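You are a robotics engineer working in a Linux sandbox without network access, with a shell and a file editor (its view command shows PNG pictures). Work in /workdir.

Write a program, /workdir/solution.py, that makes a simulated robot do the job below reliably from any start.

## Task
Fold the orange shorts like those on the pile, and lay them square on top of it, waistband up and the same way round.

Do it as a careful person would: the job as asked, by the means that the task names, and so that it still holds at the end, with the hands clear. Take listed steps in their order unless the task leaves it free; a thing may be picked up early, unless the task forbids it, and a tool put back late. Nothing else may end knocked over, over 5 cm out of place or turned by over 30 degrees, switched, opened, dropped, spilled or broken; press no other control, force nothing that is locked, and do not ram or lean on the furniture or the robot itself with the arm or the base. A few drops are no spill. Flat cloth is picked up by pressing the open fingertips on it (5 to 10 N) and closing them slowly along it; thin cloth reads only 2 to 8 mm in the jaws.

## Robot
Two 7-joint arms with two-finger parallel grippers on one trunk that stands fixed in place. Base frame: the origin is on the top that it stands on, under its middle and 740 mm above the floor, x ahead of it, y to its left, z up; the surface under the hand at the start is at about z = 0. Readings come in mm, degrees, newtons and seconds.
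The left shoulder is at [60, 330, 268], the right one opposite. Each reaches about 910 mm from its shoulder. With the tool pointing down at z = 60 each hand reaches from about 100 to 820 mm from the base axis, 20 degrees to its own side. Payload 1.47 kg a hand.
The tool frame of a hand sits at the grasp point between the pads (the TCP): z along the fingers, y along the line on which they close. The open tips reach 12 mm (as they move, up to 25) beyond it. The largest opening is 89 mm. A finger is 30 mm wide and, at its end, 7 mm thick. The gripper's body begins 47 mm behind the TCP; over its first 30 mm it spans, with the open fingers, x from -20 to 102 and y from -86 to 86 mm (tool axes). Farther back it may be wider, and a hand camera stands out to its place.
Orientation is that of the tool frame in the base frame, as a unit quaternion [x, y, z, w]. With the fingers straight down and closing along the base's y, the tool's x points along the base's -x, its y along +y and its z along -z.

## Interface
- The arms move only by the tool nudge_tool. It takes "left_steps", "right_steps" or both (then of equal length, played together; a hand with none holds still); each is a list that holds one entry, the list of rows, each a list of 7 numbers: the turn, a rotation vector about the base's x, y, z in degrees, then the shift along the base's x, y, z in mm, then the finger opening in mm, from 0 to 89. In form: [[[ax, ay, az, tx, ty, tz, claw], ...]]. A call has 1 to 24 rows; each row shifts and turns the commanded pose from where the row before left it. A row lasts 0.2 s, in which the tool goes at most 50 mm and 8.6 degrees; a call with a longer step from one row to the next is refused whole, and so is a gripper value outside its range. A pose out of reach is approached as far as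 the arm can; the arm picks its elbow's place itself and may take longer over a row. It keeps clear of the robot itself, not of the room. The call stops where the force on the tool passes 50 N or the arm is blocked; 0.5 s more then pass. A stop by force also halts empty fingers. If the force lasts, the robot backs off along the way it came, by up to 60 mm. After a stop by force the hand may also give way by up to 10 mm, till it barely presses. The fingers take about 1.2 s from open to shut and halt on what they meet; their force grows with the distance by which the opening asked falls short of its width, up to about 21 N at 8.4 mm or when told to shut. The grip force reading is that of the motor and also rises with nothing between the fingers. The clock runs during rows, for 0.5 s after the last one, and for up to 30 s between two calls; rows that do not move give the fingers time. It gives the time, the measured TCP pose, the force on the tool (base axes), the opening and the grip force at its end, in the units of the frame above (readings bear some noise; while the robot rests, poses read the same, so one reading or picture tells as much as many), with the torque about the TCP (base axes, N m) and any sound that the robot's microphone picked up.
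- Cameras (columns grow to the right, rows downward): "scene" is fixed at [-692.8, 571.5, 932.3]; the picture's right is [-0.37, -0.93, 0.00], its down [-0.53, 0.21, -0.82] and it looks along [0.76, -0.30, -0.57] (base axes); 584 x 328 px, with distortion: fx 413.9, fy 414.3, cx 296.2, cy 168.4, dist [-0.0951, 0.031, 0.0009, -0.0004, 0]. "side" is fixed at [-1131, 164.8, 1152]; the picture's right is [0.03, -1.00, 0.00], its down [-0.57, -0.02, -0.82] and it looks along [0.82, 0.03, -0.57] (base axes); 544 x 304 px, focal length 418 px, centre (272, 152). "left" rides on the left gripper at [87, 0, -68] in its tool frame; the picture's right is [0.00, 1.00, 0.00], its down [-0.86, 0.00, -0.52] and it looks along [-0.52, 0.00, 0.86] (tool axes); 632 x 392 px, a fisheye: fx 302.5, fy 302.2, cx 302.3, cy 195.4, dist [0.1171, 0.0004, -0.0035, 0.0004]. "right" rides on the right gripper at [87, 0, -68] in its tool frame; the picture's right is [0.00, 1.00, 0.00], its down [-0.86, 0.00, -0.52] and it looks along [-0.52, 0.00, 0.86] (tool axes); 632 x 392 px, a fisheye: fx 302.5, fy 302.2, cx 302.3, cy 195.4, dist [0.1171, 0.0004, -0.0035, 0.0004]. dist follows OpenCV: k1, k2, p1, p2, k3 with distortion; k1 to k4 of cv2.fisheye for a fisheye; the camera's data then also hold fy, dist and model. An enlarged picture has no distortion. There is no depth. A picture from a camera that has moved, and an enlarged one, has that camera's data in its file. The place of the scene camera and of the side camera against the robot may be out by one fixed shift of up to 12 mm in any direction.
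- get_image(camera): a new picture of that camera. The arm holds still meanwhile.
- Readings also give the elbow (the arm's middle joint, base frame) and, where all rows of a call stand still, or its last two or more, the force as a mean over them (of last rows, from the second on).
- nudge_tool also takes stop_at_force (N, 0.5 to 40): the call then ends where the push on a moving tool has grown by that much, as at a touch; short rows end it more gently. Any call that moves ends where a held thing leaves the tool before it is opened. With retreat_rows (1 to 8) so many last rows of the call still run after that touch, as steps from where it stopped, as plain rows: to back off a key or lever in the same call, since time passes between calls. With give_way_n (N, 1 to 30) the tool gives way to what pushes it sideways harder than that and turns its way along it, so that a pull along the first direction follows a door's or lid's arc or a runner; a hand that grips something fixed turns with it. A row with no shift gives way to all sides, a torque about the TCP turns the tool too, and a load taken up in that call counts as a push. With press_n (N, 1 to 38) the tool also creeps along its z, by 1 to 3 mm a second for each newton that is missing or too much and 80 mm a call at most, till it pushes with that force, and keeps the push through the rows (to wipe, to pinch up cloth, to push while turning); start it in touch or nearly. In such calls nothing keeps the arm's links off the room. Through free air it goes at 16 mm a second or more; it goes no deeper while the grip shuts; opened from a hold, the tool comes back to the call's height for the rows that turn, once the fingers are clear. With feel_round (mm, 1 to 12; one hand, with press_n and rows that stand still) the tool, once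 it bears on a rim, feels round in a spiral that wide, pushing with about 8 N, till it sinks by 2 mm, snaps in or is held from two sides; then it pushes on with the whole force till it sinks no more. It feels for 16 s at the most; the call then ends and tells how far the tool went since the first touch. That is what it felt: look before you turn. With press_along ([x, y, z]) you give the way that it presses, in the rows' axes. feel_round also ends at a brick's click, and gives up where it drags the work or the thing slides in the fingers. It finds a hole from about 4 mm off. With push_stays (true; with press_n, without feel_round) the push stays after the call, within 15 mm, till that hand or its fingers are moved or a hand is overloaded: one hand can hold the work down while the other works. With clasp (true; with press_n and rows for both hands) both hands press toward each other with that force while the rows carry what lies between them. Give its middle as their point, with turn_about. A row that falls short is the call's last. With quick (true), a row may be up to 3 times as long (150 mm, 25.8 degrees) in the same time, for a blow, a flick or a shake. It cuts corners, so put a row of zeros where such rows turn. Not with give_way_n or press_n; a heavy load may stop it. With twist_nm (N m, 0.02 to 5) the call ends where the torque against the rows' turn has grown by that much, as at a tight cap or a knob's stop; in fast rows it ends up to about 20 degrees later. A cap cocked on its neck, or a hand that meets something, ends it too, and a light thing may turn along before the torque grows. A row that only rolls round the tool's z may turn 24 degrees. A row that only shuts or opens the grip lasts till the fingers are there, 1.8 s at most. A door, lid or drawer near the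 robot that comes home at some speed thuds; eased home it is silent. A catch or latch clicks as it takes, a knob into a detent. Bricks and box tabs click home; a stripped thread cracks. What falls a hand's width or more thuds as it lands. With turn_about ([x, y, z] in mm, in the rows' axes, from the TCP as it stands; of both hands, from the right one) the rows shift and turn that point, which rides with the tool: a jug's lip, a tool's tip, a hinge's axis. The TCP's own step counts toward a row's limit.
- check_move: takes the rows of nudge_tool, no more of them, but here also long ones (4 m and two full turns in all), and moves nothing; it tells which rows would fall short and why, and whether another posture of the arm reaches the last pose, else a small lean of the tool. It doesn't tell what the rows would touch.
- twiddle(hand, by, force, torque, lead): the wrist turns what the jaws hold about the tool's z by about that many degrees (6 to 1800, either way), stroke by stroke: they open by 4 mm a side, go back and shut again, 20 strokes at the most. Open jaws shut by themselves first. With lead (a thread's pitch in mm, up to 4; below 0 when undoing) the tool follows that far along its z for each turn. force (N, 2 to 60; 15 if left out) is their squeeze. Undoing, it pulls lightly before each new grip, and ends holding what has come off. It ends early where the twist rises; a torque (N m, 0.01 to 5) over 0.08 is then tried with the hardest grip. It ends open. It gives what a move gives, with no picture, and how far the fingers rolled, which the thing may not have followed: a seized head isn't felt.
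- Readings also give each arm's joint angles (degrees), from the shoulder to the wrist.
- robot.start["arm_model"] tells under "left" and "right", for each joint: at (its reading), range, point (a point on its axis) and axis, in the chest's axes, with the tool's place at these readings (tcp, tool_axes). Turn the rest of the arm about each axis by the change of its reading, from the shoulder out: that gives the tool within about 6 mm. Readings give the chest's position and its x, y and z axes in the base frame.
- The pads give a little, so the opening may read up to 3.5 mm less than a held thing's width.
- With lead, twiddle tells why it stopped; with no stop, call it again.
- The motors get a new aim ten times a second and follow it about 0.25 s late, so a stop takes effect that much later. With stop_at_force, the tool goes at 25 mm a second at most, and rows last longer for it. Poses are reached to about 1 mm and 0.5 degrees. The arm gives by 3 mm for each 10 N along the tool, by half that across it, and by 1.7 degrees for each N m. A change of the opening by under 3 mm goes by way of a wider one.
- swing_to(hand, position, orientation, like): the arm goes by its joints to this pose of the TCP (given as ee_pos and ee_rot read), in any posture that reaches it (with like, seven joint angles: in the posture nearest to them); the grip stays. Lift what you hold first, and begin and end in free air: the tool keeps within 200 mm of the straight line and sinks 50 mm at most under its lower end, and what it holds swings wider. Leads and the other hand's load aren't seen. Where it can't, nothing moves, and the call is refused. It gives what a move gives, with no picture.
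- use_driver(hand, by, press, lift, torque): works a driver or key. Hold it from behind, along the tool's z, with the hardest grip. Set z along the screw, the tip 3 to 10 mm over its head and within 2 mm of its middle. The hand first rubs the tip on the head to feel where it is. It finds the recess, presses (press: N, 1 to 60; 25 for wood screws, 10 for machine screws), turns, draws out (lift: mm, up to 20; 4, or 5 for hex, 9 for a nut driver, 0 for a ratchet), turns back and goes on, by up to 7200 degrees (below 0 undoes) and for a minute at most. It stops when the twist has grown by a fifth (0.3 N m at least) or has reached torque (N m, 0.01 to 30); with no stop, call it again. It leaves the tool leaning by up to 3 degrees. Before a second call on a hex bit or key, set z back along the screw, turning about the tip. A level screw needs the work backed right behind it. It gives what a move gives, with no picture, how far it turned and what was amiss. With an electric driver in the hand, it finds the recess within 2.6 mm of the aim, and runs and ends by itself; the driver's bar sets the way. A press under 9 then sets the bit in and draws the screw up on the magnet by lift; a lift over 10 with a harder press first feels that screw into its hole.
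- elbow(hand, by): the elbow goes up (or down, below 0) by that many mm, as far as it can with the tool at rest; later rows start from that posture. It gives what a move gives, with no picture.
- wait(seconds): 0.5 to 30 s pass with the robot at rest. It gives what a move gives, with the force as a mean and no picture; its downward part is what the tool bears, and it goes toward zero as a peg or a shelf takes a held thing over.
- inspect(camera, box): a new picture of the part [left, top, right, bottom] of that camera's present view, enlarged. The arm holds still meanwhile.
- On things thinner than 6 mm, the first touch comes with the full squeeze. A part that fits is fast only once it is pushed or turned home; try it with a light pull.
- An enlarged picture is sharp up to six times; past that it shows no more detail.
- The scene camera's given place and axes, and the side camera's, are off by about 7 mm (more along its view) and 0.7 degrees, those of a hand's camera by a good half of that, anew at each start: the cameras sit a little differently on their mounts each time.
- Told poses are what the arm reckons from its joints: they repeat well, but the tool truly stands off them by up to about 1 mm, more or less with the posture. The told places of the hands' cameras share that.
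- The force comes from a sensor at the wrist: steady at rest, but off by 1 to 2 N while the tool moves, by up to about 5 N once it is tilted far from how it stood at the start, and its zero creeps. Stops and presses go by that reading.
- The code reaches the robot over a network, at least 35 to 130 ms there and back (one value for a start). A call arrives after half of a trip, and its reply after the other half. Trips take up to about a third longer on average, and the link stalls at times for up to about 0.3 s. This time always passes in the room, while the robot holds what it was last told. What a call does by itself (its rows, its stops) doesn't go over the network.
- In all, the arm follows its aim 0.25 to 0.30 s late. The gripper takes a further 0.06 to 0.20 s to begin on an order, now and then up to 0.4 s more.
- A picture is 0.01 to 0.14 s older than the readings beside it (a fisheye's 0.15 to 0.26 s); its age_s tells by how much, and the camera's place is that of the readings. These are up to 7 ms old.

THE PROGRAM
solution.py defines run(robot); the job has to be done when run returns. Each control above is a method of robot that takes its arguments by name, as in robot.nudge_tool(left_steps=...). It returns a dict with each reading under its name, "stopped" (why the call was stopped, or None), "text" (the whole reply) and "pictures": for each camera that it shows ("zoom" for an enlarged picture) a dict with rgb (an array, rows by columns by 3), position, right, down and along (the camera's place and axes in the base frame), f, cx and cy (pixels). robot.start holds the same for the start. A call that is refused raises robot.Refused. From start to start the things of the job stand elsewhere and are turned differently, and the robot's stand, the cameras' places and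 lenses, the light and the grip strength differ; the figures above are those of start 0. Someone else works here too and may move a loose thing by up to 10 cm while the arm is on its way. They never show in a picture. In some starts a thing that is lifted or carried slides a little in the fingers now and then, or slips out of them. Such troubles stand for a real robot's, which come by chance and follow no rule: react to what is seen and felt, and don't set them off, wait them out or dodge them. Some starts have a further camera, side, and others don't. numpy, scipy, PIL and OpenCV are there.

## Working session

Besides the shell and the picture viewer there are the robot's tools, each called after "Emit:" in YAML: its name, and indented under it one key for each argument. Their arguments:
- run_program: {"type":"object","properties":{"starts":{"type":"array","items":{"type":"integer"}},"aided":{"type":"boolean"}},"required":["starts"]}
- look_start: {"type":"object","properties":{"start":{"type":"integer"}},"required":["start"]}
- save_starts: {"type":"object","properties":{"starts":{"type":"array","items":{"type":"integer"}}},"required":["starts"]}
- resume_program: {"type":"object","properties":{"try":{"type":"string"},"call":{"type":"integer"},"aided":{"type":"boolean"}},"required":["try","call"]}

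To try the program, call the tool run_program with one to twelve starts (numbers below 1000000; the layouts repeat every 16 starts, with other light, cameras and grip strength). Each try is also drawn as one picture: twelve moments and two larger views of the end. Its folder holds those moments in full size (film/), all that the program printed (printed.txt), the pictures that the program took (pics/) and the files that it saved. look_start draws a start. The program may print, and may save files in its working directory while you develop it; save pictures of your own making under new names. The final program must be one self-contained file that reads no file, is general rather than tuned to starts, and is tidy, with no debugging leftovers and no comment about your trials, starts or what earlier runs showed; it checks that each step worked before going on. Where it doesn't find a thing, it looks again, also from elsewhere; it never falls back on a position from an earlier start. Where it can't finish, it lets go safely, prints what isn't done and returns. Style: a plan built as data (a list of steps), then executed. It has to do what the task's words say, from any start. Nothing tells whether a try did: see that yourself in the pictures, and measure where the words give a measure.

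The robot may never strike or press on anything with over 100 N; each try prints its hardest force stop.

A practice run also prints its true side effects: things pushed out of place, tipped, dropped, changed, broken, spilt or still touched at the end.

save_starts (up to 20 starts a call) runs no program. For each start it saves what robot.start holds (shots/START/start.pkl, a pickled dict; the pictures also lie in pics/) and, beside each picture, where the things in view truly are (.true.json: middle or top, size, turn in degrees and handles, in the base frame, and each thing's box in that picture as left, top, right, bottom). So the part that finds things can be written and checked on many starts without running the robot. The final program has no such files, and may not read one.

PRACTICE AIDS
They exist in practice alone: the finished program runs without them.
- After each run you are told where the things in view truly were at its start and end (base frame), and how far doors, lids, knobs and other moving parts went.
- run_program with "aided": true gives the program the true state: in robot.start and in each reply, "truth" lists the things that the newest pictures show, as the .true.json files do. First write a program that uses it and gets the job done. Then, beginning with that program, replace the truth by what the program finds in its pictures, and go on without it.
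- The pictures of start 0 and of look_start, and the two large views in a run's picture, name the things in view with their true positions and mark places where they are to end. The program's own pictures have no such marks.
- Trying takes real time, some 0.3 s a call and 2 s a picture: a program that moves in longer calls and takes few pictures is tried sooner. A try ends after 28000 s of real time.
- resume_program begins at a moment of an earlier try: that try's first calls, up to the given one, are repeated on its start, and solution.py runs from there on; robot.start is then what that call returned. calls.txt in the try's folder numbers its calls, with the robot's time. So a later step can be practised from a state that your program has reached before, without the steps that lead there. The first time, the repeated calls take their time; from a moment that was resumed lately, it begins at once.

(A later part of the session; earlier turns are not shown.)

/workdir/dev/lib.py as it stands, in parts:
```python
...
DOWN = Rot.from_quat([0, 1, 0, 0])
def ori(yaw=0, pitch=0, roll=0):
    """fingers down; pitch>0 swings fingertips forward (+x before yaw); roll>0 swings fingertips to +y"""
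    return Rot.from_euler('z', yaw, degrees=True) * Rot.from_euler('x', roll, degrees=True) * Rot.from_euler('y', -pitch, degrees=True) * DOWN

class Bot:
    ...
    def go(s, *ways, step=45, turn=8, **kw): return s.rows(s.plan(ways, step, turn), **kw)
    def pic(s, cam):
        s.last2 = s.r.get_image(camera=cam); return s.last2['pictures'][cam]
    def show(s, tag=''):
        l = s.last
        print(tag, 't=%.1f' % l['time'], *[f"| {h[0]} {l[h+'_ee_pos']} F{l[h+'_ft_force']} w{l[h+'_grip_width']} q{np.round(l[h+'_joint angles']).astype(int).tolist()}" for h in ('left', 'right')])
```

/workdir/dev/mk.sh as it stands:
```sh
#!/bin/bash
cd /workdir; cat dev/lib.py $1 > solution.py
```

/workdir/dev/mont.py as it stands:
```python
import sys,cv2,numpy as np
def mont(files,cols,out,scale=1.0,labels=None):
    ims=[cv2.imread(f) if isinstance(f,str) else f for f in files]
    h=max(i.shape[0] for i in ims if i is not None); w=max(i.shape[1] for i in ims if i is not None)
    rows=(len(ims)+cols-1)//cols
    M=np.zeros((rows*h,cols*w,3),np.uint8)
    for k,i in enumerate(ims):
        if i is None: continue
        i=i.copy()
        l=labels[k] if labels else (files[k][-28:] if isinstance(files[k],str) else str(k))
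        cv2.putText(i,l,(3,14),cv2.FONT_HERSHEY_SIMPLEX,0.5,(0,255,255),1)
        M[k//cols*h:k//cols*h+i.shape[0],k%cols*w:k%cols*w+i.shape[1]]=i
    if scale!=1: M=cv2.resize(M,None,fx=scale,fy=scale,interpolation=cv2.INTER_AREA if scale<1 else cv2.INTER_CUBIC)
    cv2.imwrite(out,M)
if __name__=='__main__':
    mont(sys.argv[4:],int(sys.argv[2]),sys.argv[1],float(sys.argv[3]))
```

```bash
cd /workdir; ls -R runs/003_start0 | head -40; head -50 runs/003_start0/printed.txt | cut -c1-250; cat runs/003_start0/calls.txt | cut -c1-200; python3 dev/mont.py dev/m1.png 3 1 runs/003_start0/pics/00[1-9]*.png
```

```text
runs/003_start0:
calls.txt
film
film.png
pics
printed.txt
solution.py

runs/003_start0/film:
00_0s.png
01_0s.png
02_0s.png
03_6s.png
04_6s.png
05_6s.png
06_6s.png
07_6s.png
08_6s.png
09_7s.png
10_7s.png
11_7s.png

runs/003_start0/pics:
000_left.json
000_left.png
000_right.json
000_right.png
000_scene.json
000_scene.png
000_side.json
000_side.png
001_zoom.json
001_zoom.png
003_right.json
003_right.png
004_left.json
004_left.png
007_right.json
007_right.png
008_left.json
5.07 times; it has an f, cx and cy of its own (304, 544, 3)
 t=2.4 | l [400.8, 200.6, 380.0] F[0.2, 0.1, -0.1] w88.8 q[-96, -26, 90, 84, 24, 126, 175] | r [429.8, -449.9, 379.9] F[-0.4, -0.7, 0.4] w88.8 q[26, 14, -47, 79, -1, 120, 157]
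time: 2.4
left_ee_pos: [400.8, 200.6, 380.0]
left_ee_rot: [-0.001, 0.964, 0.0, -0.267]
left_ft_force: [0.2, 0.1, -0.1]
left_torque: [0.0, 0.0, -0.01]
left_grip_width: 88.8
left_finger_force: 0.1
left_joint angles: [-96.3, -26.4, 89.9, 84.3, 24.1, 126.1, 175.3]
left_elbow: [127.0, 206.1, 530.9]
right_ee_pos: [429.8, -449.9, 379.9]
right_ee_rot: [-0.001, 0.964, 0.001, -0.266]
right_ft_force: [-0.4, -0.7, 0.4]
right_torque: [0.09, -0.07, -0.06]
right_grip_width: 88.8
right_finger_force: 0.0
right_joint angles: [26.1, 13.8, -46.9, 79.2, -1.4, 120.1, 156.9]
right_elbow: [171.1, -318.1, 544.0]
left joints allow a turn about the tool's z of: [360.0, -40.0]
right joints allow a turn about the tool's z of: [20.0, -340.0]
chest position: [0.1, -0.0, 267.9]
chest axes: [[1.0, -0.0002, -0.0001], [0.0002, 1.0, 0.0], [0.0001, 0.0, 1.0]]
dict_keys(['stopped', 'text', 'time', 'left_ee_pos', 'left_ee_rot', 'left_ft_force', 'left_torque', 'left_grip_width', 'left_finger_force', 'left_joint angles', 'left_elbow', 'right_ee_pos', 'right_ee_rot', 'right_ft_force', 'right_torque', 'right_gr
 t=5.8 | l [259.8, 119.5, 300.2] F[0.0, 0.0, 0.1] w88.8 q[-76, -62, 68, 108, 40, 143, 158] | r [249.9, -560.0, 299.5] F[-0.4, 0.1, 0.3] w88.8 q[29, 53, -113, 110, 29, 121, 143]
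 t=7.4 | l [259.8, 119.5, 300.2] F[0.0, 0.1, 0.2] w88.8 q[-76, -62, 68, 108, 40, 143, 158] | r [160.1, -600.4, 200.1] F[-0.6, 0.8, 0.5] w88.8 q[11, 56, -107, 126, 39, 110, 151]
[{'name': 'orange shorts', 'centre': [103.0, 160.0, 27.0], 'corners': [[19.0, 101.0, 7.0], [192.0, 84.0, 13.0], [207.0, 204.0, 18.0], [-8.0, 231.0, 4.0]], 'top_z': 81.0, 'own_corners': [[103.0, 207.0, 2.0], [101.0, 107.0, 1.0], [94.0, 103.0, 32.0], [
15.996126174926758
1 0.1 s inspect
2 2.4 s nudge_tool
3 2.4 s get_image
4 2.5 s get_image
5 5.8 s nudge_tool
6 5.9 s get_image
7 5.9 s get_image
8 7.4 s nudge_tool
9 7.4 s get_image
```

View /workdir/dev/m1.png

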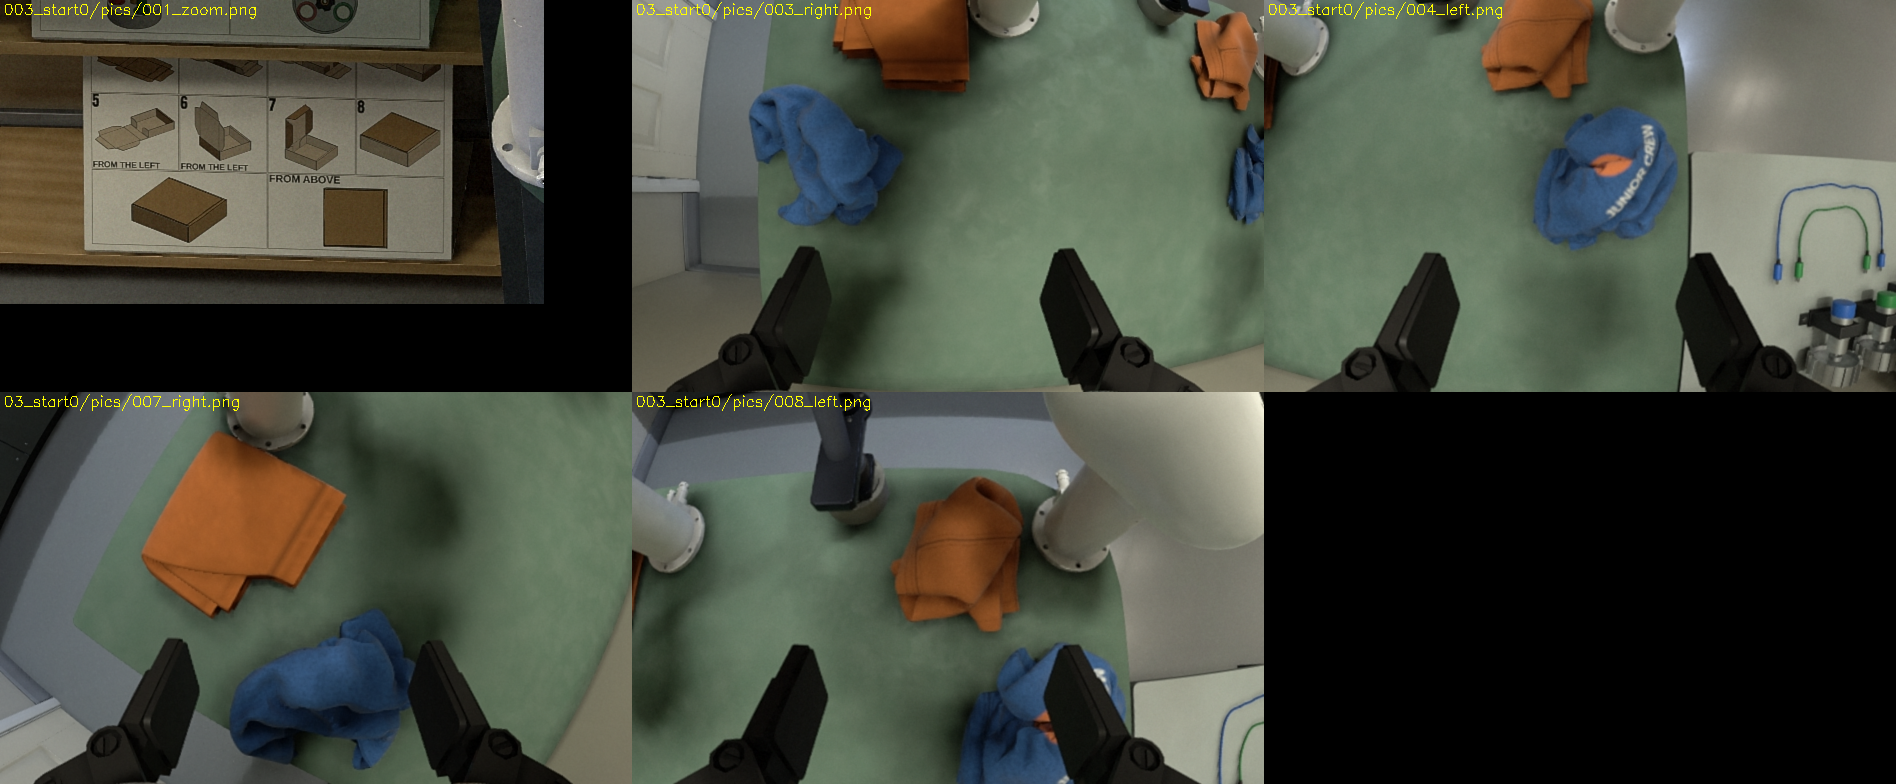

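View /workdir/runs/003_start0/film.png

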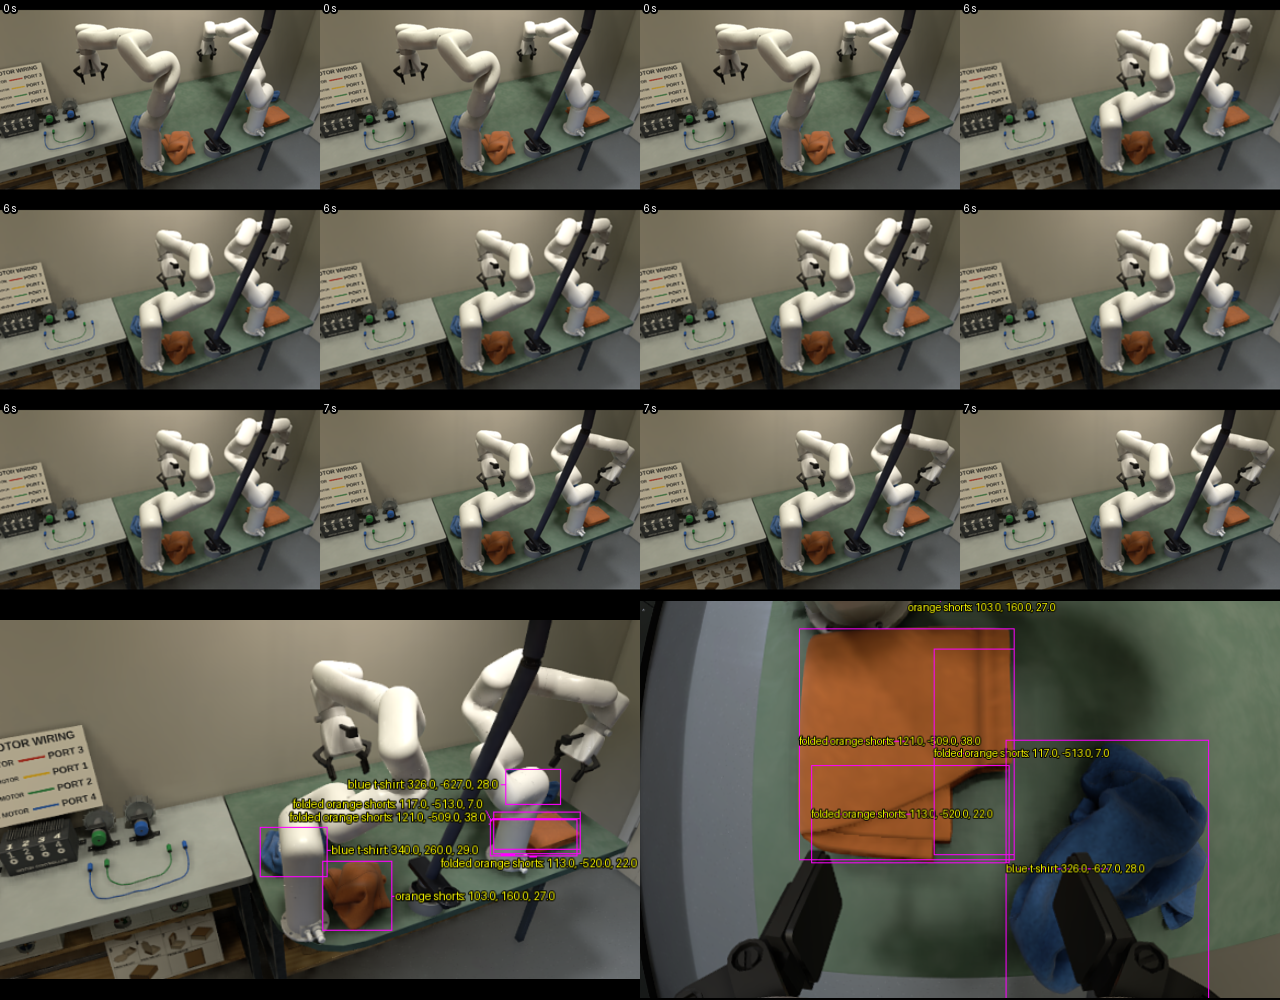

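```bash
cd /workdir; cat >> dev/lib.py <<'E'

def project(c, P):
    P = np.asarray(P, float) - np.asarray(c['position'])
    x, y, z = P @ np.asarray(c['right']), P @ np.asarray(c['down']), P @ np.asarray(c['along'])
    k = c.get('dist')
    if c.get('model') == 'fisheye':
        r = np.hypot(x, y) + 1e-9; t = np.arctan2(r, z); t2 = t * t
        s = t * (1 + t2 * (k[0] + t2 * (k[1] + t2 * (k[2] + t2 * k[3])))) / r
        s = np.where(t < 1.4, s, 1e3)
        u, v = x * s, y * s
    else:
        z = np.maximum(z, 1e-6); u, v = x / z, y / z
        if k is not None:
            r2 = np.minimum(u * u + v * v, 2.0); s = 1 + r2 * (k[0] + r2 * (k[1] + r2 * k[4]))
            u, v = u * s + 2 * k[2] * u * v + k[3] * (r2 + 2 * u * u), v * s + k[2] * (r2 + 2 * v * v) + 2 * k[3] * u * v
    return np.stack([c['cx'] + c['f'] * u, c['cy'] + c.get('fy', c['f']) * v], -1)

def rays(c, uv):
    uv = np.asarray(uv, float)
    x, y = (uv[..., 0] - c['cx']) / c['f'], (uv[..., 1] - c['cy']) / c.get('fy', c['f'])
    k = c.get('dist'); z = np.ones_like(x)
    if c.get('model') == 'fisheye':
        r = np.hypot(x, y) + 1e-9; t = r.copy()
        for _ in range(12):
            t2 = t * t; t = r / (1 + t2 * (k[0] + t2 * (k[1] + t2 * (k[2] + t2 * k[3]))))
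        x, y, z = x / r * np.sin(t), y / r * np.sin(t), np.cos(t)
    elif k is not None:
        u, v = x.copy(), y.copy()
        for _ in range(10):
            r2 = u * u + v * v; s = 1 + r2 * (k[0] + r2 * (k[1] + r2 * k[4]))
            u, v = (x - 2 * k[2] * u * v - k[3] * (r2 + 2 * u * u)) / s, (y - k[2] * (r2 + 2 * v * v) - 2 * k[3] * u * v) / s
        x, y = u, v
    d = x[..., None] * np.asarray(c['right']) + y[..., None] * np.asarray(c['down']) + z[..., None] * np.asarray(c['along'])
    return d / np.linalg.norm(d, axis=-1, keepdims=True)

def ortho(c, x0, x1, y0, y1, z=0, res=1.0):
    """picture up = +x, picture left = +y"""
    X, Y = np.meshgrid(np.arange(x1, x0, -res), np.arange(y1, y0, -res), indexing='ij')
    uv = project(c, np.stack([X, Y, np.full_like(X, z)], -1)).astype(np.float32)
    return cv2.remap(np.ascontiguousarray(c['rgb']), uv[..., 0], uv[..., 1], cv2.INTER_LINEAR)

def look_from(cam, at, yaw):
    """tool pose that puts the hand camera at cam, looking at 'at'; picture down ~ heading yaw"""
    cam = np.array(cam, float); a = np.array(at, float) - cam; a /= np.linalg.norm(a)
    h = np.array([np.cos(np.radians(yaw)), np.sin(np.radians(yaw)), 0])
    r = np.array([-h[1], h[0], 0]); r -= a * (r @ a); r /= np.linalg.norm(r); d = np.cross(a, r)
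    M = np.array([[0, 1, 0], [-0.856, 0, -0.517], [-0.517, 0, 0.856]])
    R = Rot.from_matrix(np.stack([r, d, a], 1) @ M)
    return cam - R.apply([87, 0, -68]), R
E
cat > dev/view.py <<'E'
import sys,json,cv2,numpy as np
sys.path.insert(0,'/workdir/dev')
from lib import *
from mont import mont
def load(f):
    f=f.replace('.png','')
    c=json.load(open(f+'.json')); c['rgb']=cv2.imread(f+'.png')[...,::-1].copy(); return c
def grid(im,x1,y1,res,step=50):
    im=im.copy();h,w=im.shape[:2]
    for x in range(int(np.floor(x1/step))*step,int(x1-h*res),-step):
        r=int((x1-x)/res); cv2.putText(im,str(x),(0,r),0,0.35,(255,255,255))
        for y in range(int(np.floor(y1/step))*step,int(y1-w*res),-step):
            cv2.drawMarker(im,(int((y1-y)/res),r),(255,255,255),cv2.MARKER_CROSS,5)
    for y in range(int(np.floor(y1/step))*step,int(y1-w*res),-step*2):
        cv2.putText(im,str(y),(int((y1-y)/res)-10,h-3),0,0.35,(255,255,255))
    return im
def orth(f,x0,x1,y0,y1,z=0,res=1.0):
    return grid(ortho(load(f),x0,x1,y0,y1,z,res)[...,::-1],x1,y1,res)
if __name__=='__main__':
    a=[float(x) for x in sys.argv[1].split(',')]
    fs=sys.argv[3:]
    mont([orth(f,*a) for f in fs],int(sys.argv[2]),'/workdir/dev/m1.png',labels=[f[-26:] for f in fs])
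E
cat > dev/e1.py <<'E'
def run(robot):
    b = Bot(robot)
    b.go({'right':([430,-450,380],ori(0,-31)),'left':([400,200,380],ori(0,-31))}); b.show()
    b.go({'right':look_from([130,-580,330],[130,-530,40],-60),'left':look_from([400,50,650],[400,0,0],-30)}); b.show()
    b.pic('right'); b.pic('left')
    robot.inspect(camera='right',box=[160,20,480,300])
    b.go({'right':look_from([330,-600,240],[170,-560,40],-30)}); b.show()
    b.pic('right'); robot.inspect(camera='right',box=[200,100,420,260])
    b.go({'right':look_from([400,-450,250],[200,-500,40],0)}); b.show()
    b.pic('right'); robot.inspect(camera='right',box=[200,100,420,260])
    b.go({'right':look_from([400,-250,600],[400,-250,0],0)}); b.show()
    b.pic('right')
E
dev/mk.sh dev/e1.py
```

```text
(no output)
```

Emit:
run_program:
  starts: [1]

```text
start 1: the program ran to its end; ended at 13 s after 13 calls; force stops 0; side effects: none; picture: runs/004_start1/film.png
truly, at the start (base frame, mm): orange shorts middle [101.0, 160.0, 33.0], its own corners (two of the hem, then the upper outer ends) [[142.0, 154.0, 1.0], [124.0, 235.0, 2.0], [73.0, 198.0, 1.0], [75.0, 157.0, 1.0]], the middle of its top edge [1.0, 145.0, 6.0], 25% lying open; blue t-shirt middle [340.0, 260.0, 29.0], its own corners (two of the hem, then the upper outer ends) [[442.0, 212.0, 2.0], [343.0, 324.0, 1.0], [343.0, 303.0, 20.0], [376.0, 181.0, 1.0]], the middle of its top edge [272.0, 283.0, 5.0], 21% lying open; blue plug middle [499.0, 581.0, 7.0], turned -90.0 degrees
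truly, at the end (base frame, mm): orange shorts middle [101.0, 160.0, 33.0], its own corners (two of the hem, then the upper outer ends) [[142.0, 154.0, 1.0], [124.0, 235.0, 2.0], [73.0, 198.0, 1.0], [75.0, 157.0, 1.0]], the middle of its top edge [1.0, 145.0, 6.0], 25% lying open
 t=4.4 | l [400.4, 200.7, 380.3] F[0.1, 0.2, -0.1] w88.8 q[-96, -26, 90, 84, 24, 126, 175] | r [429.5, -450.4, 380.1] F[-0.1, 0.3, -0.3] w88.8 q[-66, 57, 110, 73, -44, 144, -149]
 t=6.0 | l [415.6, 116.8, 459.0] F[-0.2, 0.5, -0.4] w88.8 q[-131, -41, 103, 32, 50, 154, 175] | r [290.3, -522.6, 300.7] F[0.4, 0.4, 0.2] w88.8 q[-107, 72, 117, 105, -33, 133, -128]
 t=7.8 | l [415.7, 116.8, 458.9] F[-0.3, 0.3, -0.4] w88.8 q[-131, -41, 103, 32, 50, 154, 175] | r [293.0, -599.2, 136.5] F[0.2, 0.4, -0.1] w88.8 q[-85, 81, 81, 82, -48, 148, -138]
 t=9.4 | l [415.6, 117.1, 458.9] F[0.0, 0.7, -0.3] w88.8 q[-131, -41, 103, 32, 50, 154, 175] | r [358.4, -468.0, 149.1] F[0.4, 0.1, -0.3] w88.8 q[-61, 81, 81, 88, -44, 151, -136]
 t=12.6 | l [415.5, 116.8, 459.1] F[-0.1, 0.2, -0.2] w88.8 q[-131, -41, 103, 32, 50, 154, 175] | r [436.1, -257.3, 484.9] F[-0.3, 0.1, 0.4] w88.8 q[-10, 44, 83, 21, -36, 159, -139]
```

```bash
cd /workdir; python3 dev/mont.py dev/m1.png 3 1 $(ls runs/004_start1/pics/*.png | grep -v /000_)
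```

```text
(no output)
```

View /workdir/dev/m1.png

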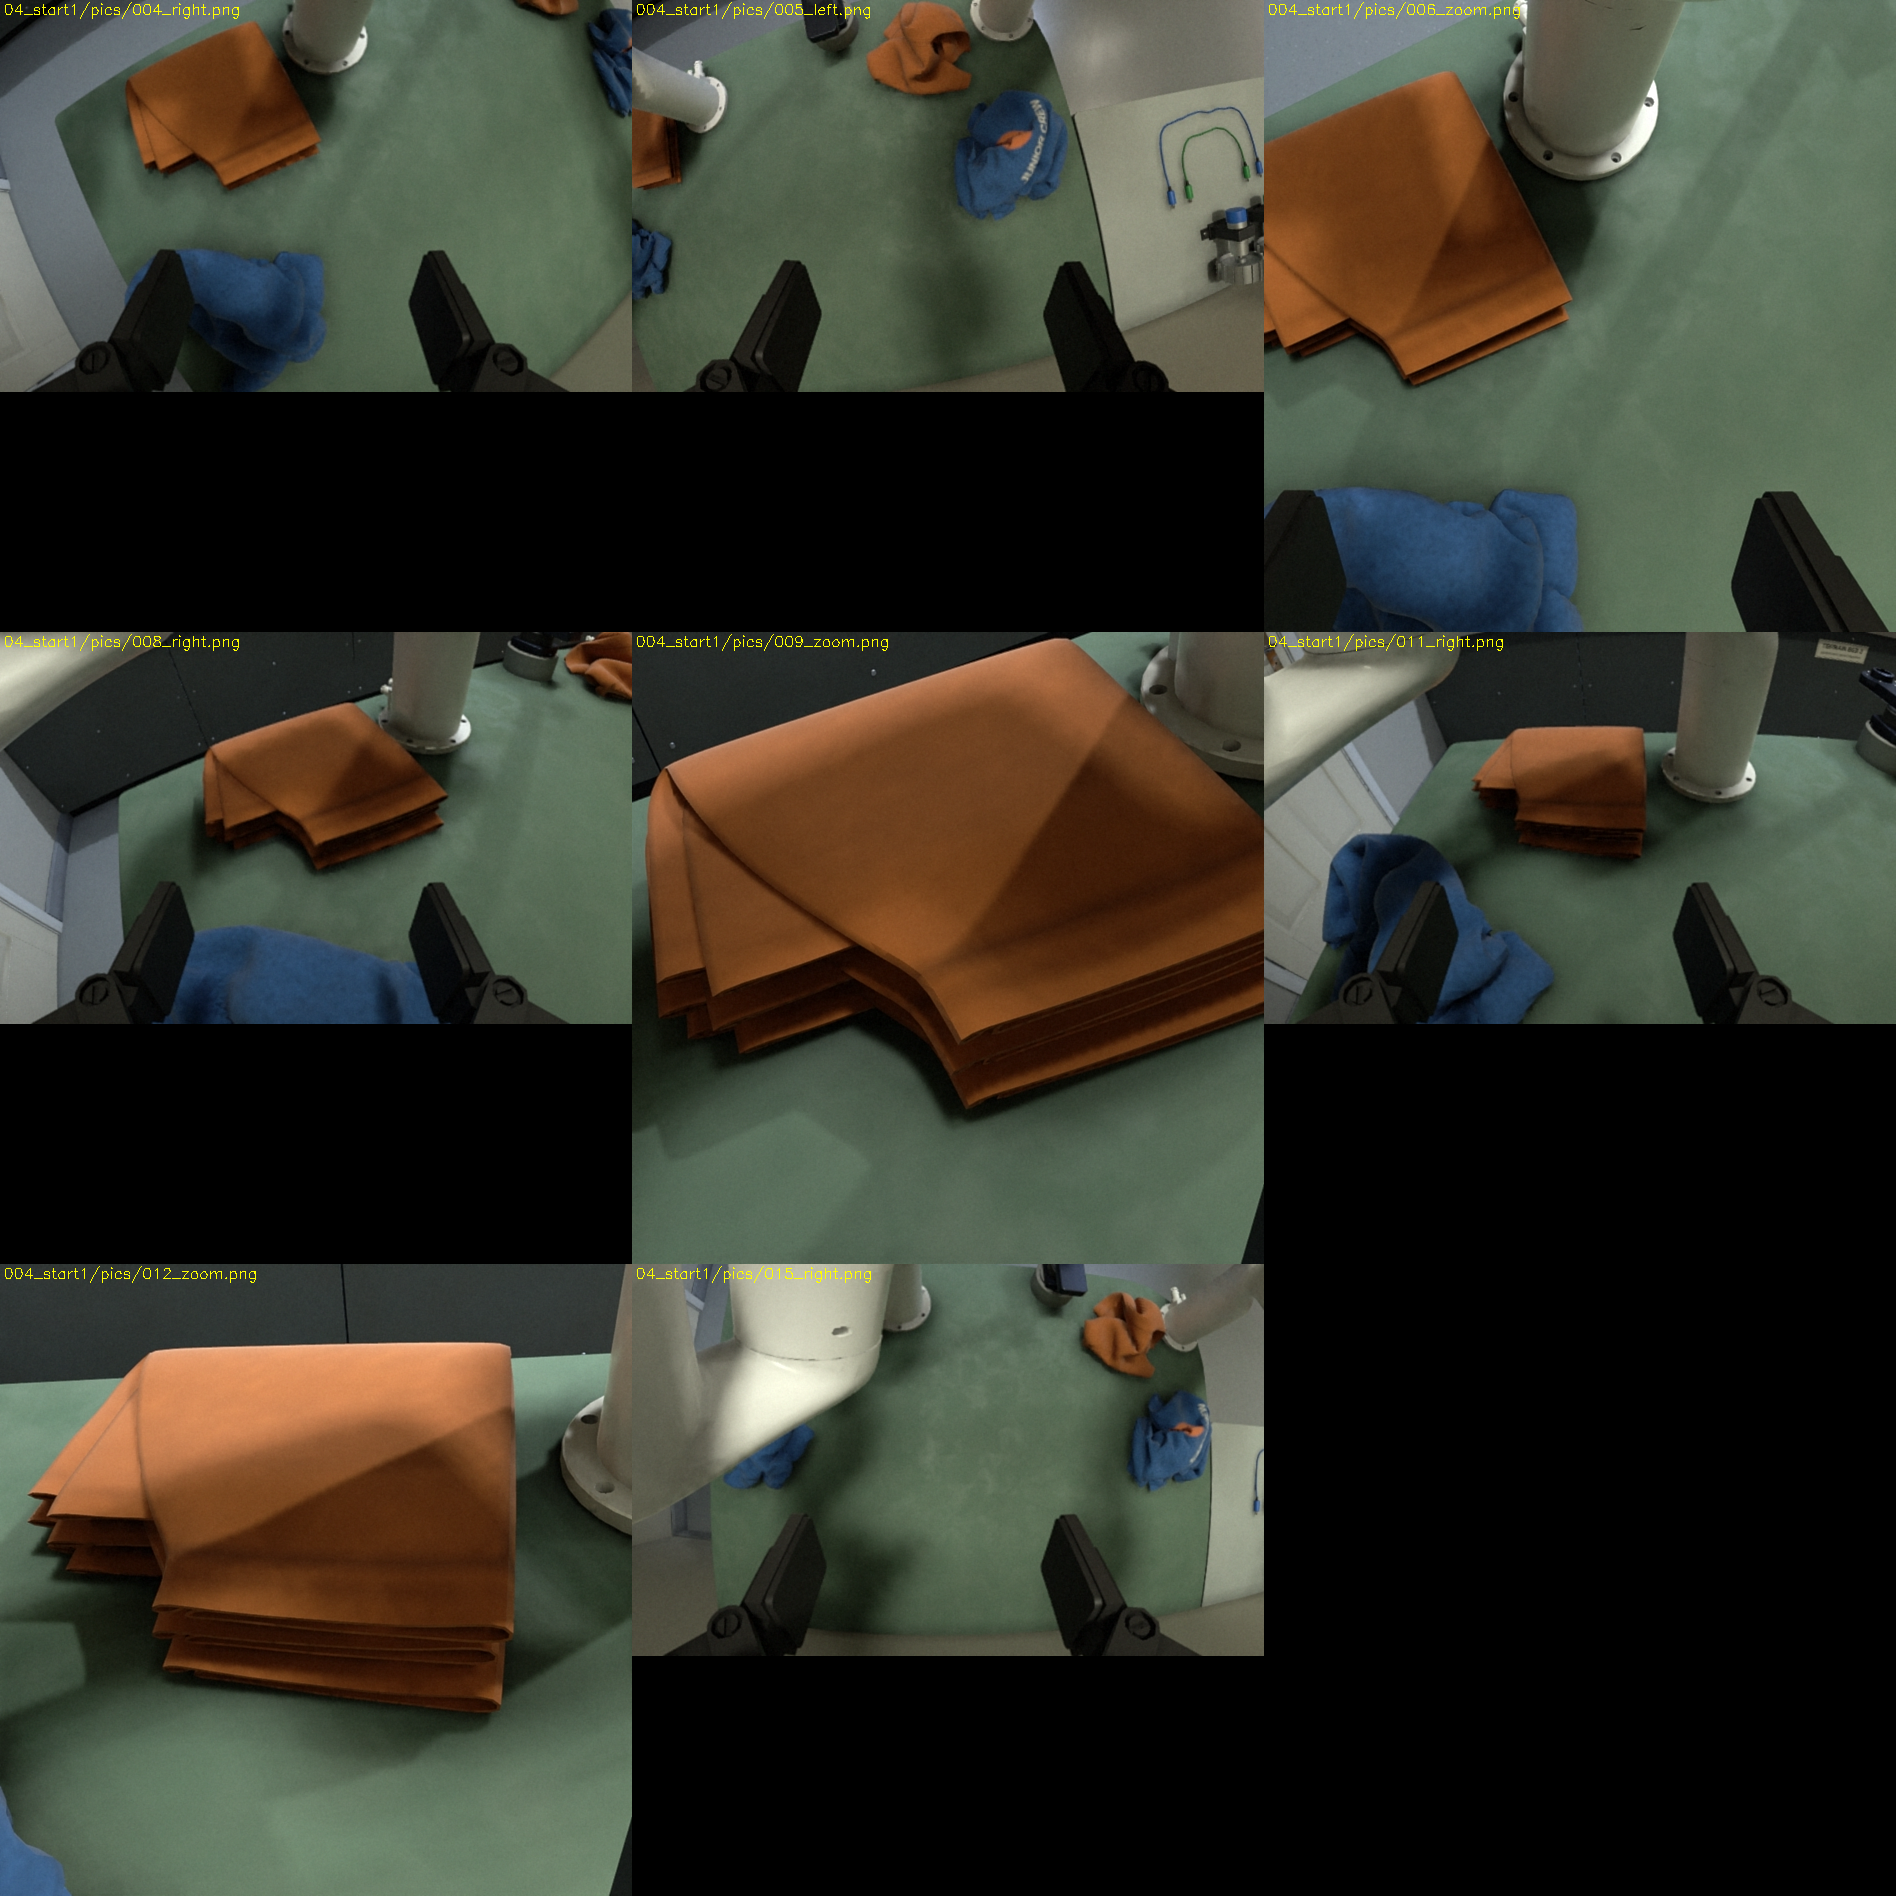

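```bash
cd /workdir; python3 -c "
from dev.view import *
a=orth('runs/004_start1/pics/015_right.png',-150,850,-850,550,0,1.6)
b=orth('runs/004_start1/pics/004_right.png',-50,300,-700,-350,45,0.56)
mont([a,b],2,'dev/m1.png')
"
```

```text
(no output)
```

View /workdir/dev/m1.png

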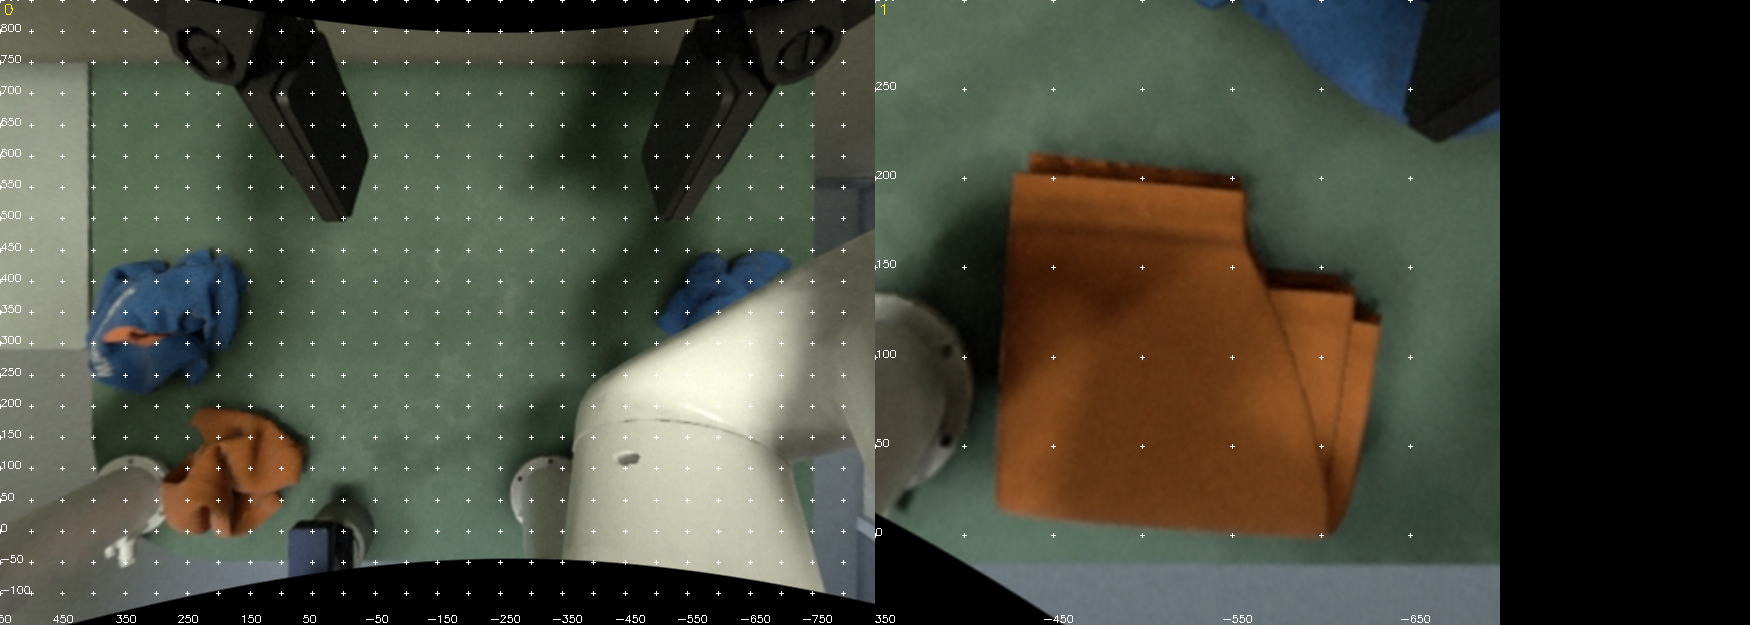

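```bash
cd /workdir; cat >> dev/lib.py <<'E'

def tool(phi, lean=0, toward=None):
    """camera side faces heading phi; fingertips swung by lean toward heading 'toward' (default phi)"""
    t = np.radians(phi if toward is None else toward)
    return Rot.from_rotvec(np.radians(lean) * np.array([np.sin(t), -np.cos(t), 0])) * Rot.from_euler('z', phi + 180, degrees=True) * DOWN

class Kin:
    def __init__(s, start, h):
        m = start['arm_model'][h]; s.at = np.array(m['at']); s.rng = np.array(m['range'])
        c = np.array(start.get('chest position', [0, 0, 268]))
        s.pt = np.array(m['point']) + c; s.ax = np.array(m['axis']); s.ax /= np.linalg.norm(s.ax, axis=1)[:, None]
        s.tcp = np.array(m['tcp']) + c; s.R = Rot.from_matrix(np.array(m['tool_axes']).T)
    def fk(s, q):
        R = Rot.identity(); t = np.zeros(3); pts = []; axs = []
        for i in range(7):
            p = R.apply(s.pt[i]) + t; a = R.apply(s.ax[i]); pts.append(p); axs.append(a)
            r = Rot.from_rotvec(a * np.radians(q[i] - s.at[i]))
            R = r * R; t = r.apply(t - p) + p
        return R.apply(s.tcp) + t, R * s.R, np.array(pts), np.array(axs)

def swing(b, h, p, R, like=None):
    a = dict(hand=h, position=[float(x) for x in p], orientation=[float(x) for x in R.as_quat()])
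    if like is not None: a['like'] = [float(x) for x in like]
    b.last = b.r.swing_to(**a)
    if b.last['stopped']: print('STOP', b.last['stopped'])
def truth(r, name='orange shorts'):
    for t in r.get('truth', []):
        if t['name'] == name: return t
E
cat > dev/e1.py <<'E'
def run(robot):
    b = Bot(robot); t0=time.time()
    swing(b,'right',[380,-330,330],tool(0),[0,0,0,90,0,90,0]); b.show()
    swing(b,'left',[380,250,330],tool(0),[0,0,0,90,0,90,0]); b.show()
    b.go({'left':look_from([300,130,380],[110,160,30],180)}); b.show()
    b.pic('left')
    b.go({'left':([130,150,200],tool(-30))}); b.show()
    b.go({'left':([120,150,90],None)}); b.show()
    b.go({'left':([120,150,25],None)},step=10,stop_at_force=6); b.show()
    print(time.time()-t0)
    b.go({'left':(None,None,0),'n':7}); b.show(); print(b.last['left_finger_force'])
    b.go({'left':([150,140,300],None)},{'left':([400,0,480],None)},step=35); b.show()
    print(time.time()-t0)
    b.go({'right':look_from([380,-400,300],[400,0,280],90)}); b.show()
    b.pic('right'); print(truth(b.last2)); b.pic('scene'); b.pic('left')
    print(time.time()-t0)
E
dev/mk.sh dev/e1.py
```

```text
(no output)
```

Emit:
run_program:
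  starts: [1]
  aided: true

```text
start 1: the program ran to its end; ended at 29 s after 13 calls; force stops 0; side effects: crew shorts is still touched; picture: runs/005_start1/film.png
truly, at the start (base frame, mm): orange shorts middle [101.0, 160.0, 33.0], its own corners (two of the hem, then the upper outer ends) [[142.0, 154.0, 1.0], [124.0, 235.0, 2.0], [73.0, 198.0, 1.0], [75.0, 157.0, 1.0]], the middle of its top edge [1.0, 145.0, 6.0], 25% lying open; blue t-shirt middle [340.0, 260.0, 29.0], its own corners (two of the hem, then the upper outer ends) [[442.0, 212.0, 2.0], [343.0, 324.0, 1.0], [343.0, 303.0, 20.0], [376.0, 181.0, 1.0]], the middle of its top edge [272.0, 283.0, 5.0], 21% lying open; blue plug middle [499.0, 581.0, 7.0], turned -90.0 degrees
truly, at the end (base frame, mm): orange shorts middle [383.0, 15.0, 457.0], its own corners (two of the hem, then the upper outer ends) [[431.0, -1.0, 429.0], [392.0, 60.0, 371.0], [353.0, 46.0, 427.0], [365.0, 19.0, 431.0]], the middle of its top edge [296.0, -16.0, 428.0], 18% lying open
 t=3.2 | l [348.3, 537.5, 356.2] F[0.0, 0.1, 0.0] w88.8 q[-52, -24, 12, 119, 5, 85, 139] | r [379.3, -330.2, 330.2] F[0.4, 0.3, -0.1] w88.8 q[-36, -36, 26, 128, 15, 85, -16]
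 t=6.8 | l [380.1, 249.6, 330.4] F[0.0, 0.2, 0.0] w88.8 q[-31, -36, 32, 127, 18, 85, -5] | r [379.6, -330.1, 330.2] F[0.1, 0.2, 0.0] w88.8 q[-36, -36, 26, 128, 15, 85, -16]
 t=8.4 | l [216.2, 138.3, 307.5] F[-0.1, 0.2, -0.2] w88.8 q[-13, -66, 37, 138, 30, 99, 8] | r [379.6, -330.1, 330.2] F[-0.2, -0.1, 0.1] w88.8 q[-36, -36, 26, 128, 15, 85, -16]
 t=9.9 | l [130.8, 150.2, 200.3] F[0.0, 0.4, 0.1] w88.8 q[12, -82, 39, 162, 39, 96, -6] | r [379.6, -330.0, 330.2] F[0.2, -0.1, -0.2] w88.8 q[-36, -36, 26, 128, 15, 85, -16]
 t=11.9 | l [120.0, 149.3, 90.2] F[0.0, -0.4, 0.1] w88.8 q[54, -56, 26, 180, 26, 56, 23] | r [379.6, -330.1, 330.2] F[0.1, -0.1, -0.2] w88.8 q[-36, -36, 26, 128, 15, 85, -16]
 t=17.2 | l [119.5, 150.0, 24.7] F[0.2, 0.0, 0.8] w88.8 q[114, -52, -72, 180, -71, 52, 83] | r [379.6, -330.1, 330.2] F[-0.2, -0.1, -0.2] w88.8 q[-36, -36, 26, 128, 15, 85, -16]
22.60157036781311
 t=21.2 | l [120.8, 146.2, 31.5] F[-1.9, -1.1, 22.4] w17.3 q[113, -55, -70, 179, -70, 54, 82] | r [379.6, -330.1, 330.2] F[0.1, -0.1, 0.3] w88.8 q[-36, -36, 26, 128, 15, 85, -16]
26.7
 t=25.4 | l [399.3, 3.3, 473.9] F[-0.2, -0.1, -1.5] w12.5 q[165, -33, -82, 65, -36, 115, 38] | r [379.5, -330.0, 330.2] F[0.1, -0.1, 0.0] w88.8 q[-36, -36, 26, 128, 15, 85, -16]
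88.44697833061218
 t=28.8 | l [399.3, 3.5, 473.5] F[-0.2, 0.0, -1.2] w12.5 q[165, -33, -81, 65, -36, 115, 38] | r [385.7, -295.4, 334.8] F[0.0, 0.1, 0.2] w88.8 q[-53, -22, 20, 132, 53, 105, 53]
{'name': 'orange shorts', 'centre': [383.0, 15.0, 457.0], 'corners': [[286.0, -4.0, 437.0], [420.0, -65.0, 434.0], [463.0, 14.0, 439.0], [314.0, 88.0, 412.0]], 'top_z': 526.0, 'own_corners': [[431.0, -1.0, 429.0], [392.0, 60.0, 371.0], [353.0, 46.0, 427.0], [365.0, 19.0, 431.0]], 'lies_open': 0.18, 'neck': [296.0, -16.0, 428.0]}
122.78398060798645
```

```bash
cd /workdir; cat runs/005_start1/calls.txt; python3 dev/mont.py dev/m1.png 2 1 $(ls runs/005_start1/pics/*.png | grep -v /000_)
```

```text
1 3.2 s swing_to
2 6.8 s swing_to
3 8.4 s nudge_tool
4 8.5 s get_image
5 9.9 s nudge_tool
6 11.9 s nudge_tool
7 17.2 s nudge_tool
8 21.2 s nudge_tool
9 25.4 s nudge_tool
10 28.8 s nudge_tool
11 28.8 s get_image
12 28.9 s get_image
13 29.0 s get_image
```

View /workdir/dev/m1.png

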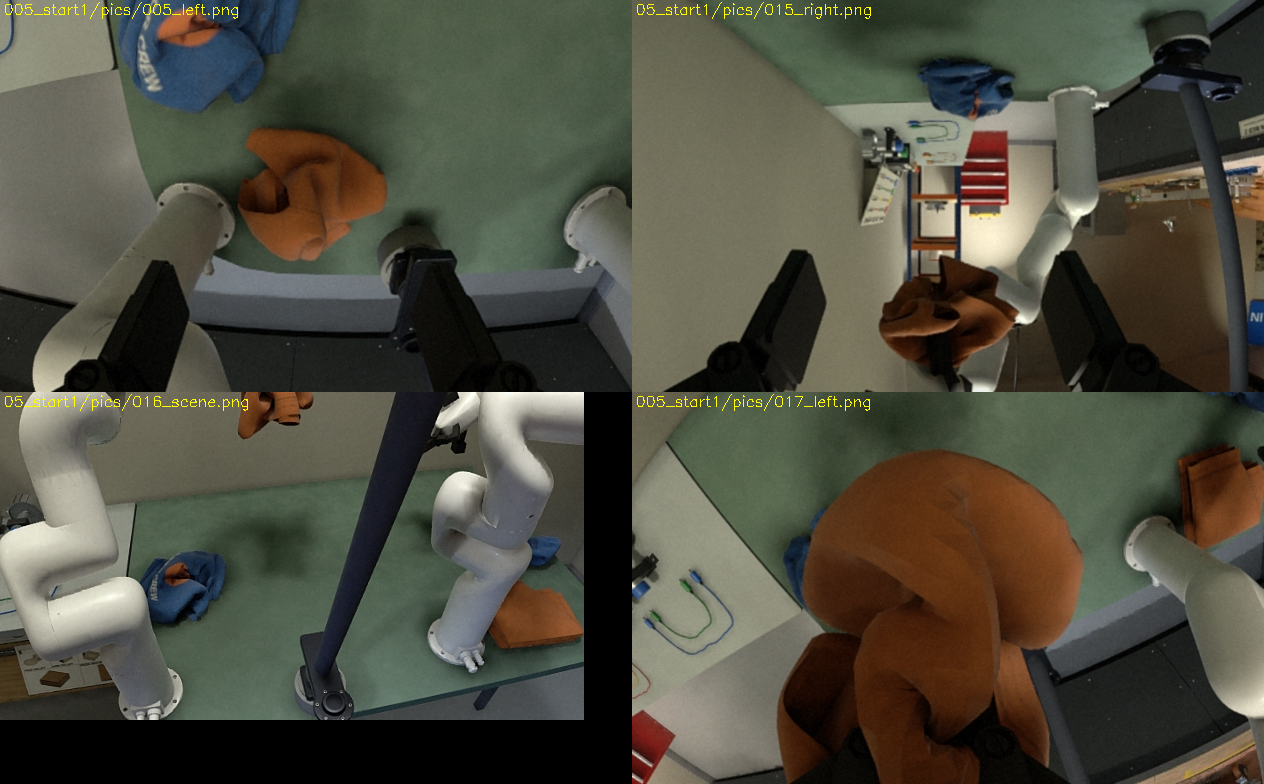

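```bash
cd /workdir; which gcc g++ cc clang; python3 -m pip list 2>/dev/null | head -40; cat >> dev/lib.py <<'E'

BASE = {'left': np.array([60., 330.]), 'right': np.array([60., -330.])}
OTHER = {'left': 'right', 'right': 'left'}
PARK = {'left': [330, 330, 330], 'right': [330, -480, 330]}
def ang(v): return np.degrees(np.arctan2(v[1], v[0]))
def unit(a): return np.array([np.cos(np.radians(a)), np.sin(np.radians(a))])
def wrap(a): return (a + 180) % 360 - 180
def heading(h, p): return ang(np.asarray(p)[:2] - BASE[h])
def orange(rgb):
    f = cv2.GaussianBlur(rgb.astype(np.float32), (0, 0), 1.0); r, g, b = f[..., 0], f[..., 1], f[..., 2]
    return (r - g > 0.16 * (r + g) + 3) & (r - b > 0.3 * (r + b))
X0, X1, Y0, Y1, RES = -120, 780, -780, 420, 1.5
def to_xy(rc): rc = np.asarray(rc, float); return np.stack([X1 - rc[..., 0] * RES, Y1 - rc[..., 1] * RES], -1)
def blob(c, near, z=5):
    im = ortho(c, X0, X1, Y0, Y1, z, RES)
    m = cv2.morphologyEx(orange(im).astype(np.uint8), cv2.MORPH_OPEN, np.ones((3, 3)))
    n, lab, st, ce = cv2.connectedComponentsWithStats(m)
    ks = [k for k in range(1, n) if st[k, 4] * RES ** 2 > 6000]
    k = min(ks, key=lambda k: np.linalg.norm(to_xy(ce[k][::-1]) - near))
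    return to_xy(np.argwhere(lab == k))
def survey_pose(h, c, height=560):
    a = heading(h, c)
    return look_from([*c, height], [*(np.array(c) - unit(a) * height * 0.2), 0], a + 180)
def zoom_on(b, h, c, pts, margin=12):
    uv = project(c, np.c_[pts, np.zeros(len(pts))]); lo = uv.min(0) - margin; hi = uv.max(0) + margin
    H, W = c['rgb'].shape[:2]
    return b.r.inspect(camera=h, box=[int(max(0, lo[0])), int(max(0, lo[1])), int(min(W, hi[0])), int(min(H, hi[1]))])['pictures']['zoom']
def jaw(h, p, close_dir, lean=0):
    a = heading(h, p)
    phi = a + (close_dir + 90 - a + 90) % 180 - 90
    return tool(phi, lean, a)
def press_close(b, hs, opening, n=6, force=7):
    rows = [[0] * 6 + [opening]] * 3 + [[0] * 6 + [opening * (1 - (i + 1) / n)] for i in range(n)] + [[0] * 7] * 2
    b.rows({h: rows for h in hs}, press_n=force)
def pinch(b, h, p, close_dir, opening=45, also={}):
    R = jaw(h, p, close_dir)
    b.go({h: ([*p, 150], R, opening), **also}, {h: ([*p, 30], R, opening), 'step': 35})
    b.show('down')
    press_close(b, [h], opening); b.show('pinched')
E
cat > dev/e1.py <<'E'
def run(robot):
    b = Bot(robot); t0=time.time()
    def T(s): print('###',s,'sim %.1f real %.0f'%(b.last['time'],time.time()-t0), truth(b.last2))
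    swing(b,'right',[380,-330,330],tool(0),[0,0,0,90,0,90,0]); b.show()
    swing(b,'left',[380,400,330],tool(0),[0,0,0,90,0,90,0]); b.show()
    b.go({'right':survey_pose('right',[200,80],450)}); b.show()
    c=b.pic('right'); pts=blob(c,[100,150],15); zoom_on(b,'right',c,pts); T('heap')
    d=unit(-20); p=pts[np.argmax(pts@d)]-d*15
    pinch(b,'right',p,-20); T('pinch1')
    b.go({'right':([p[0]+30,p[1]-30,400],None)},{'right':([380,0,450],tool(20))},step=40); b.show()
    b.pic('side'); b.pic('scene'); T('lifted')
    b.go({'right':([380,-50,300],None)},{'right':([380,-200,120],None)},{'right':([380,-350,50],None)},step=40); b.show()
    b.go({'right':(None,None,50),'n':3},{'right':([380,-370,150],None)},{'right':survey_pose('right',[380,-170])}); b.show()
    c=b.pic('right'); pts=blob(c,[380,-170]); zoom_on(b,'right',c,pts); T('laid1')
    g=np.array([380,-350]); p=pts[np.argmax(np.linalg.norm(pts-g,axis=1))]; loc=pts[np.linalg.norm(pts-p,axis=1)<60].mean(0); a=ang(p-loc); p=p-unit(a)*15
    pinch(b,'left',p,a,also={'right':(PARK['right'],tool(0))}); T('pinch2')
    b.go({'left':([380,-150,400],None)},{'left':([380,-280,500],tool(-60,20))},step=40); b.show()
    b.pic('side'); b.pic('scene'); T('lifted')
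    b.go({'left':([380,-240,380],None)},{'left':([380,-80,170],None)},{'left':([380,80,50],tool(-60))},step=40); b.show()
    b.go({'left':(None,None,50),'n':3},{'left':([380,100,200],None)},{'left':(PARK['left'],tool(0)),'right':survey_pose('right',[380,-170])}); b.show()
    c=b.pic('right'); pts=blob(c,[380,-170]); zoom_on(b,'right',c,pts); T('laid2')
E
dev/mk.sh dev/e1.py
```

```text
which: no gcc in (/usr/local/sbin:/usr/local/bin:/usr/sbin:/usr/bin:/sbin:/bin)
which: no g++ in (/usr/local/sbin:/usr/local/bin:/usr/sbin:/usr/bin:/sbin:/bin)
which: no cc in (/usr/local/sbin:/usr/local/bin:/usr/sbin:/usr/bin:/sbin:/bin)
which: no clang in (/usr/local/sbin:/usr/local/bin:/usr/sbin:/usr/bin:/sbin:/bin)
```

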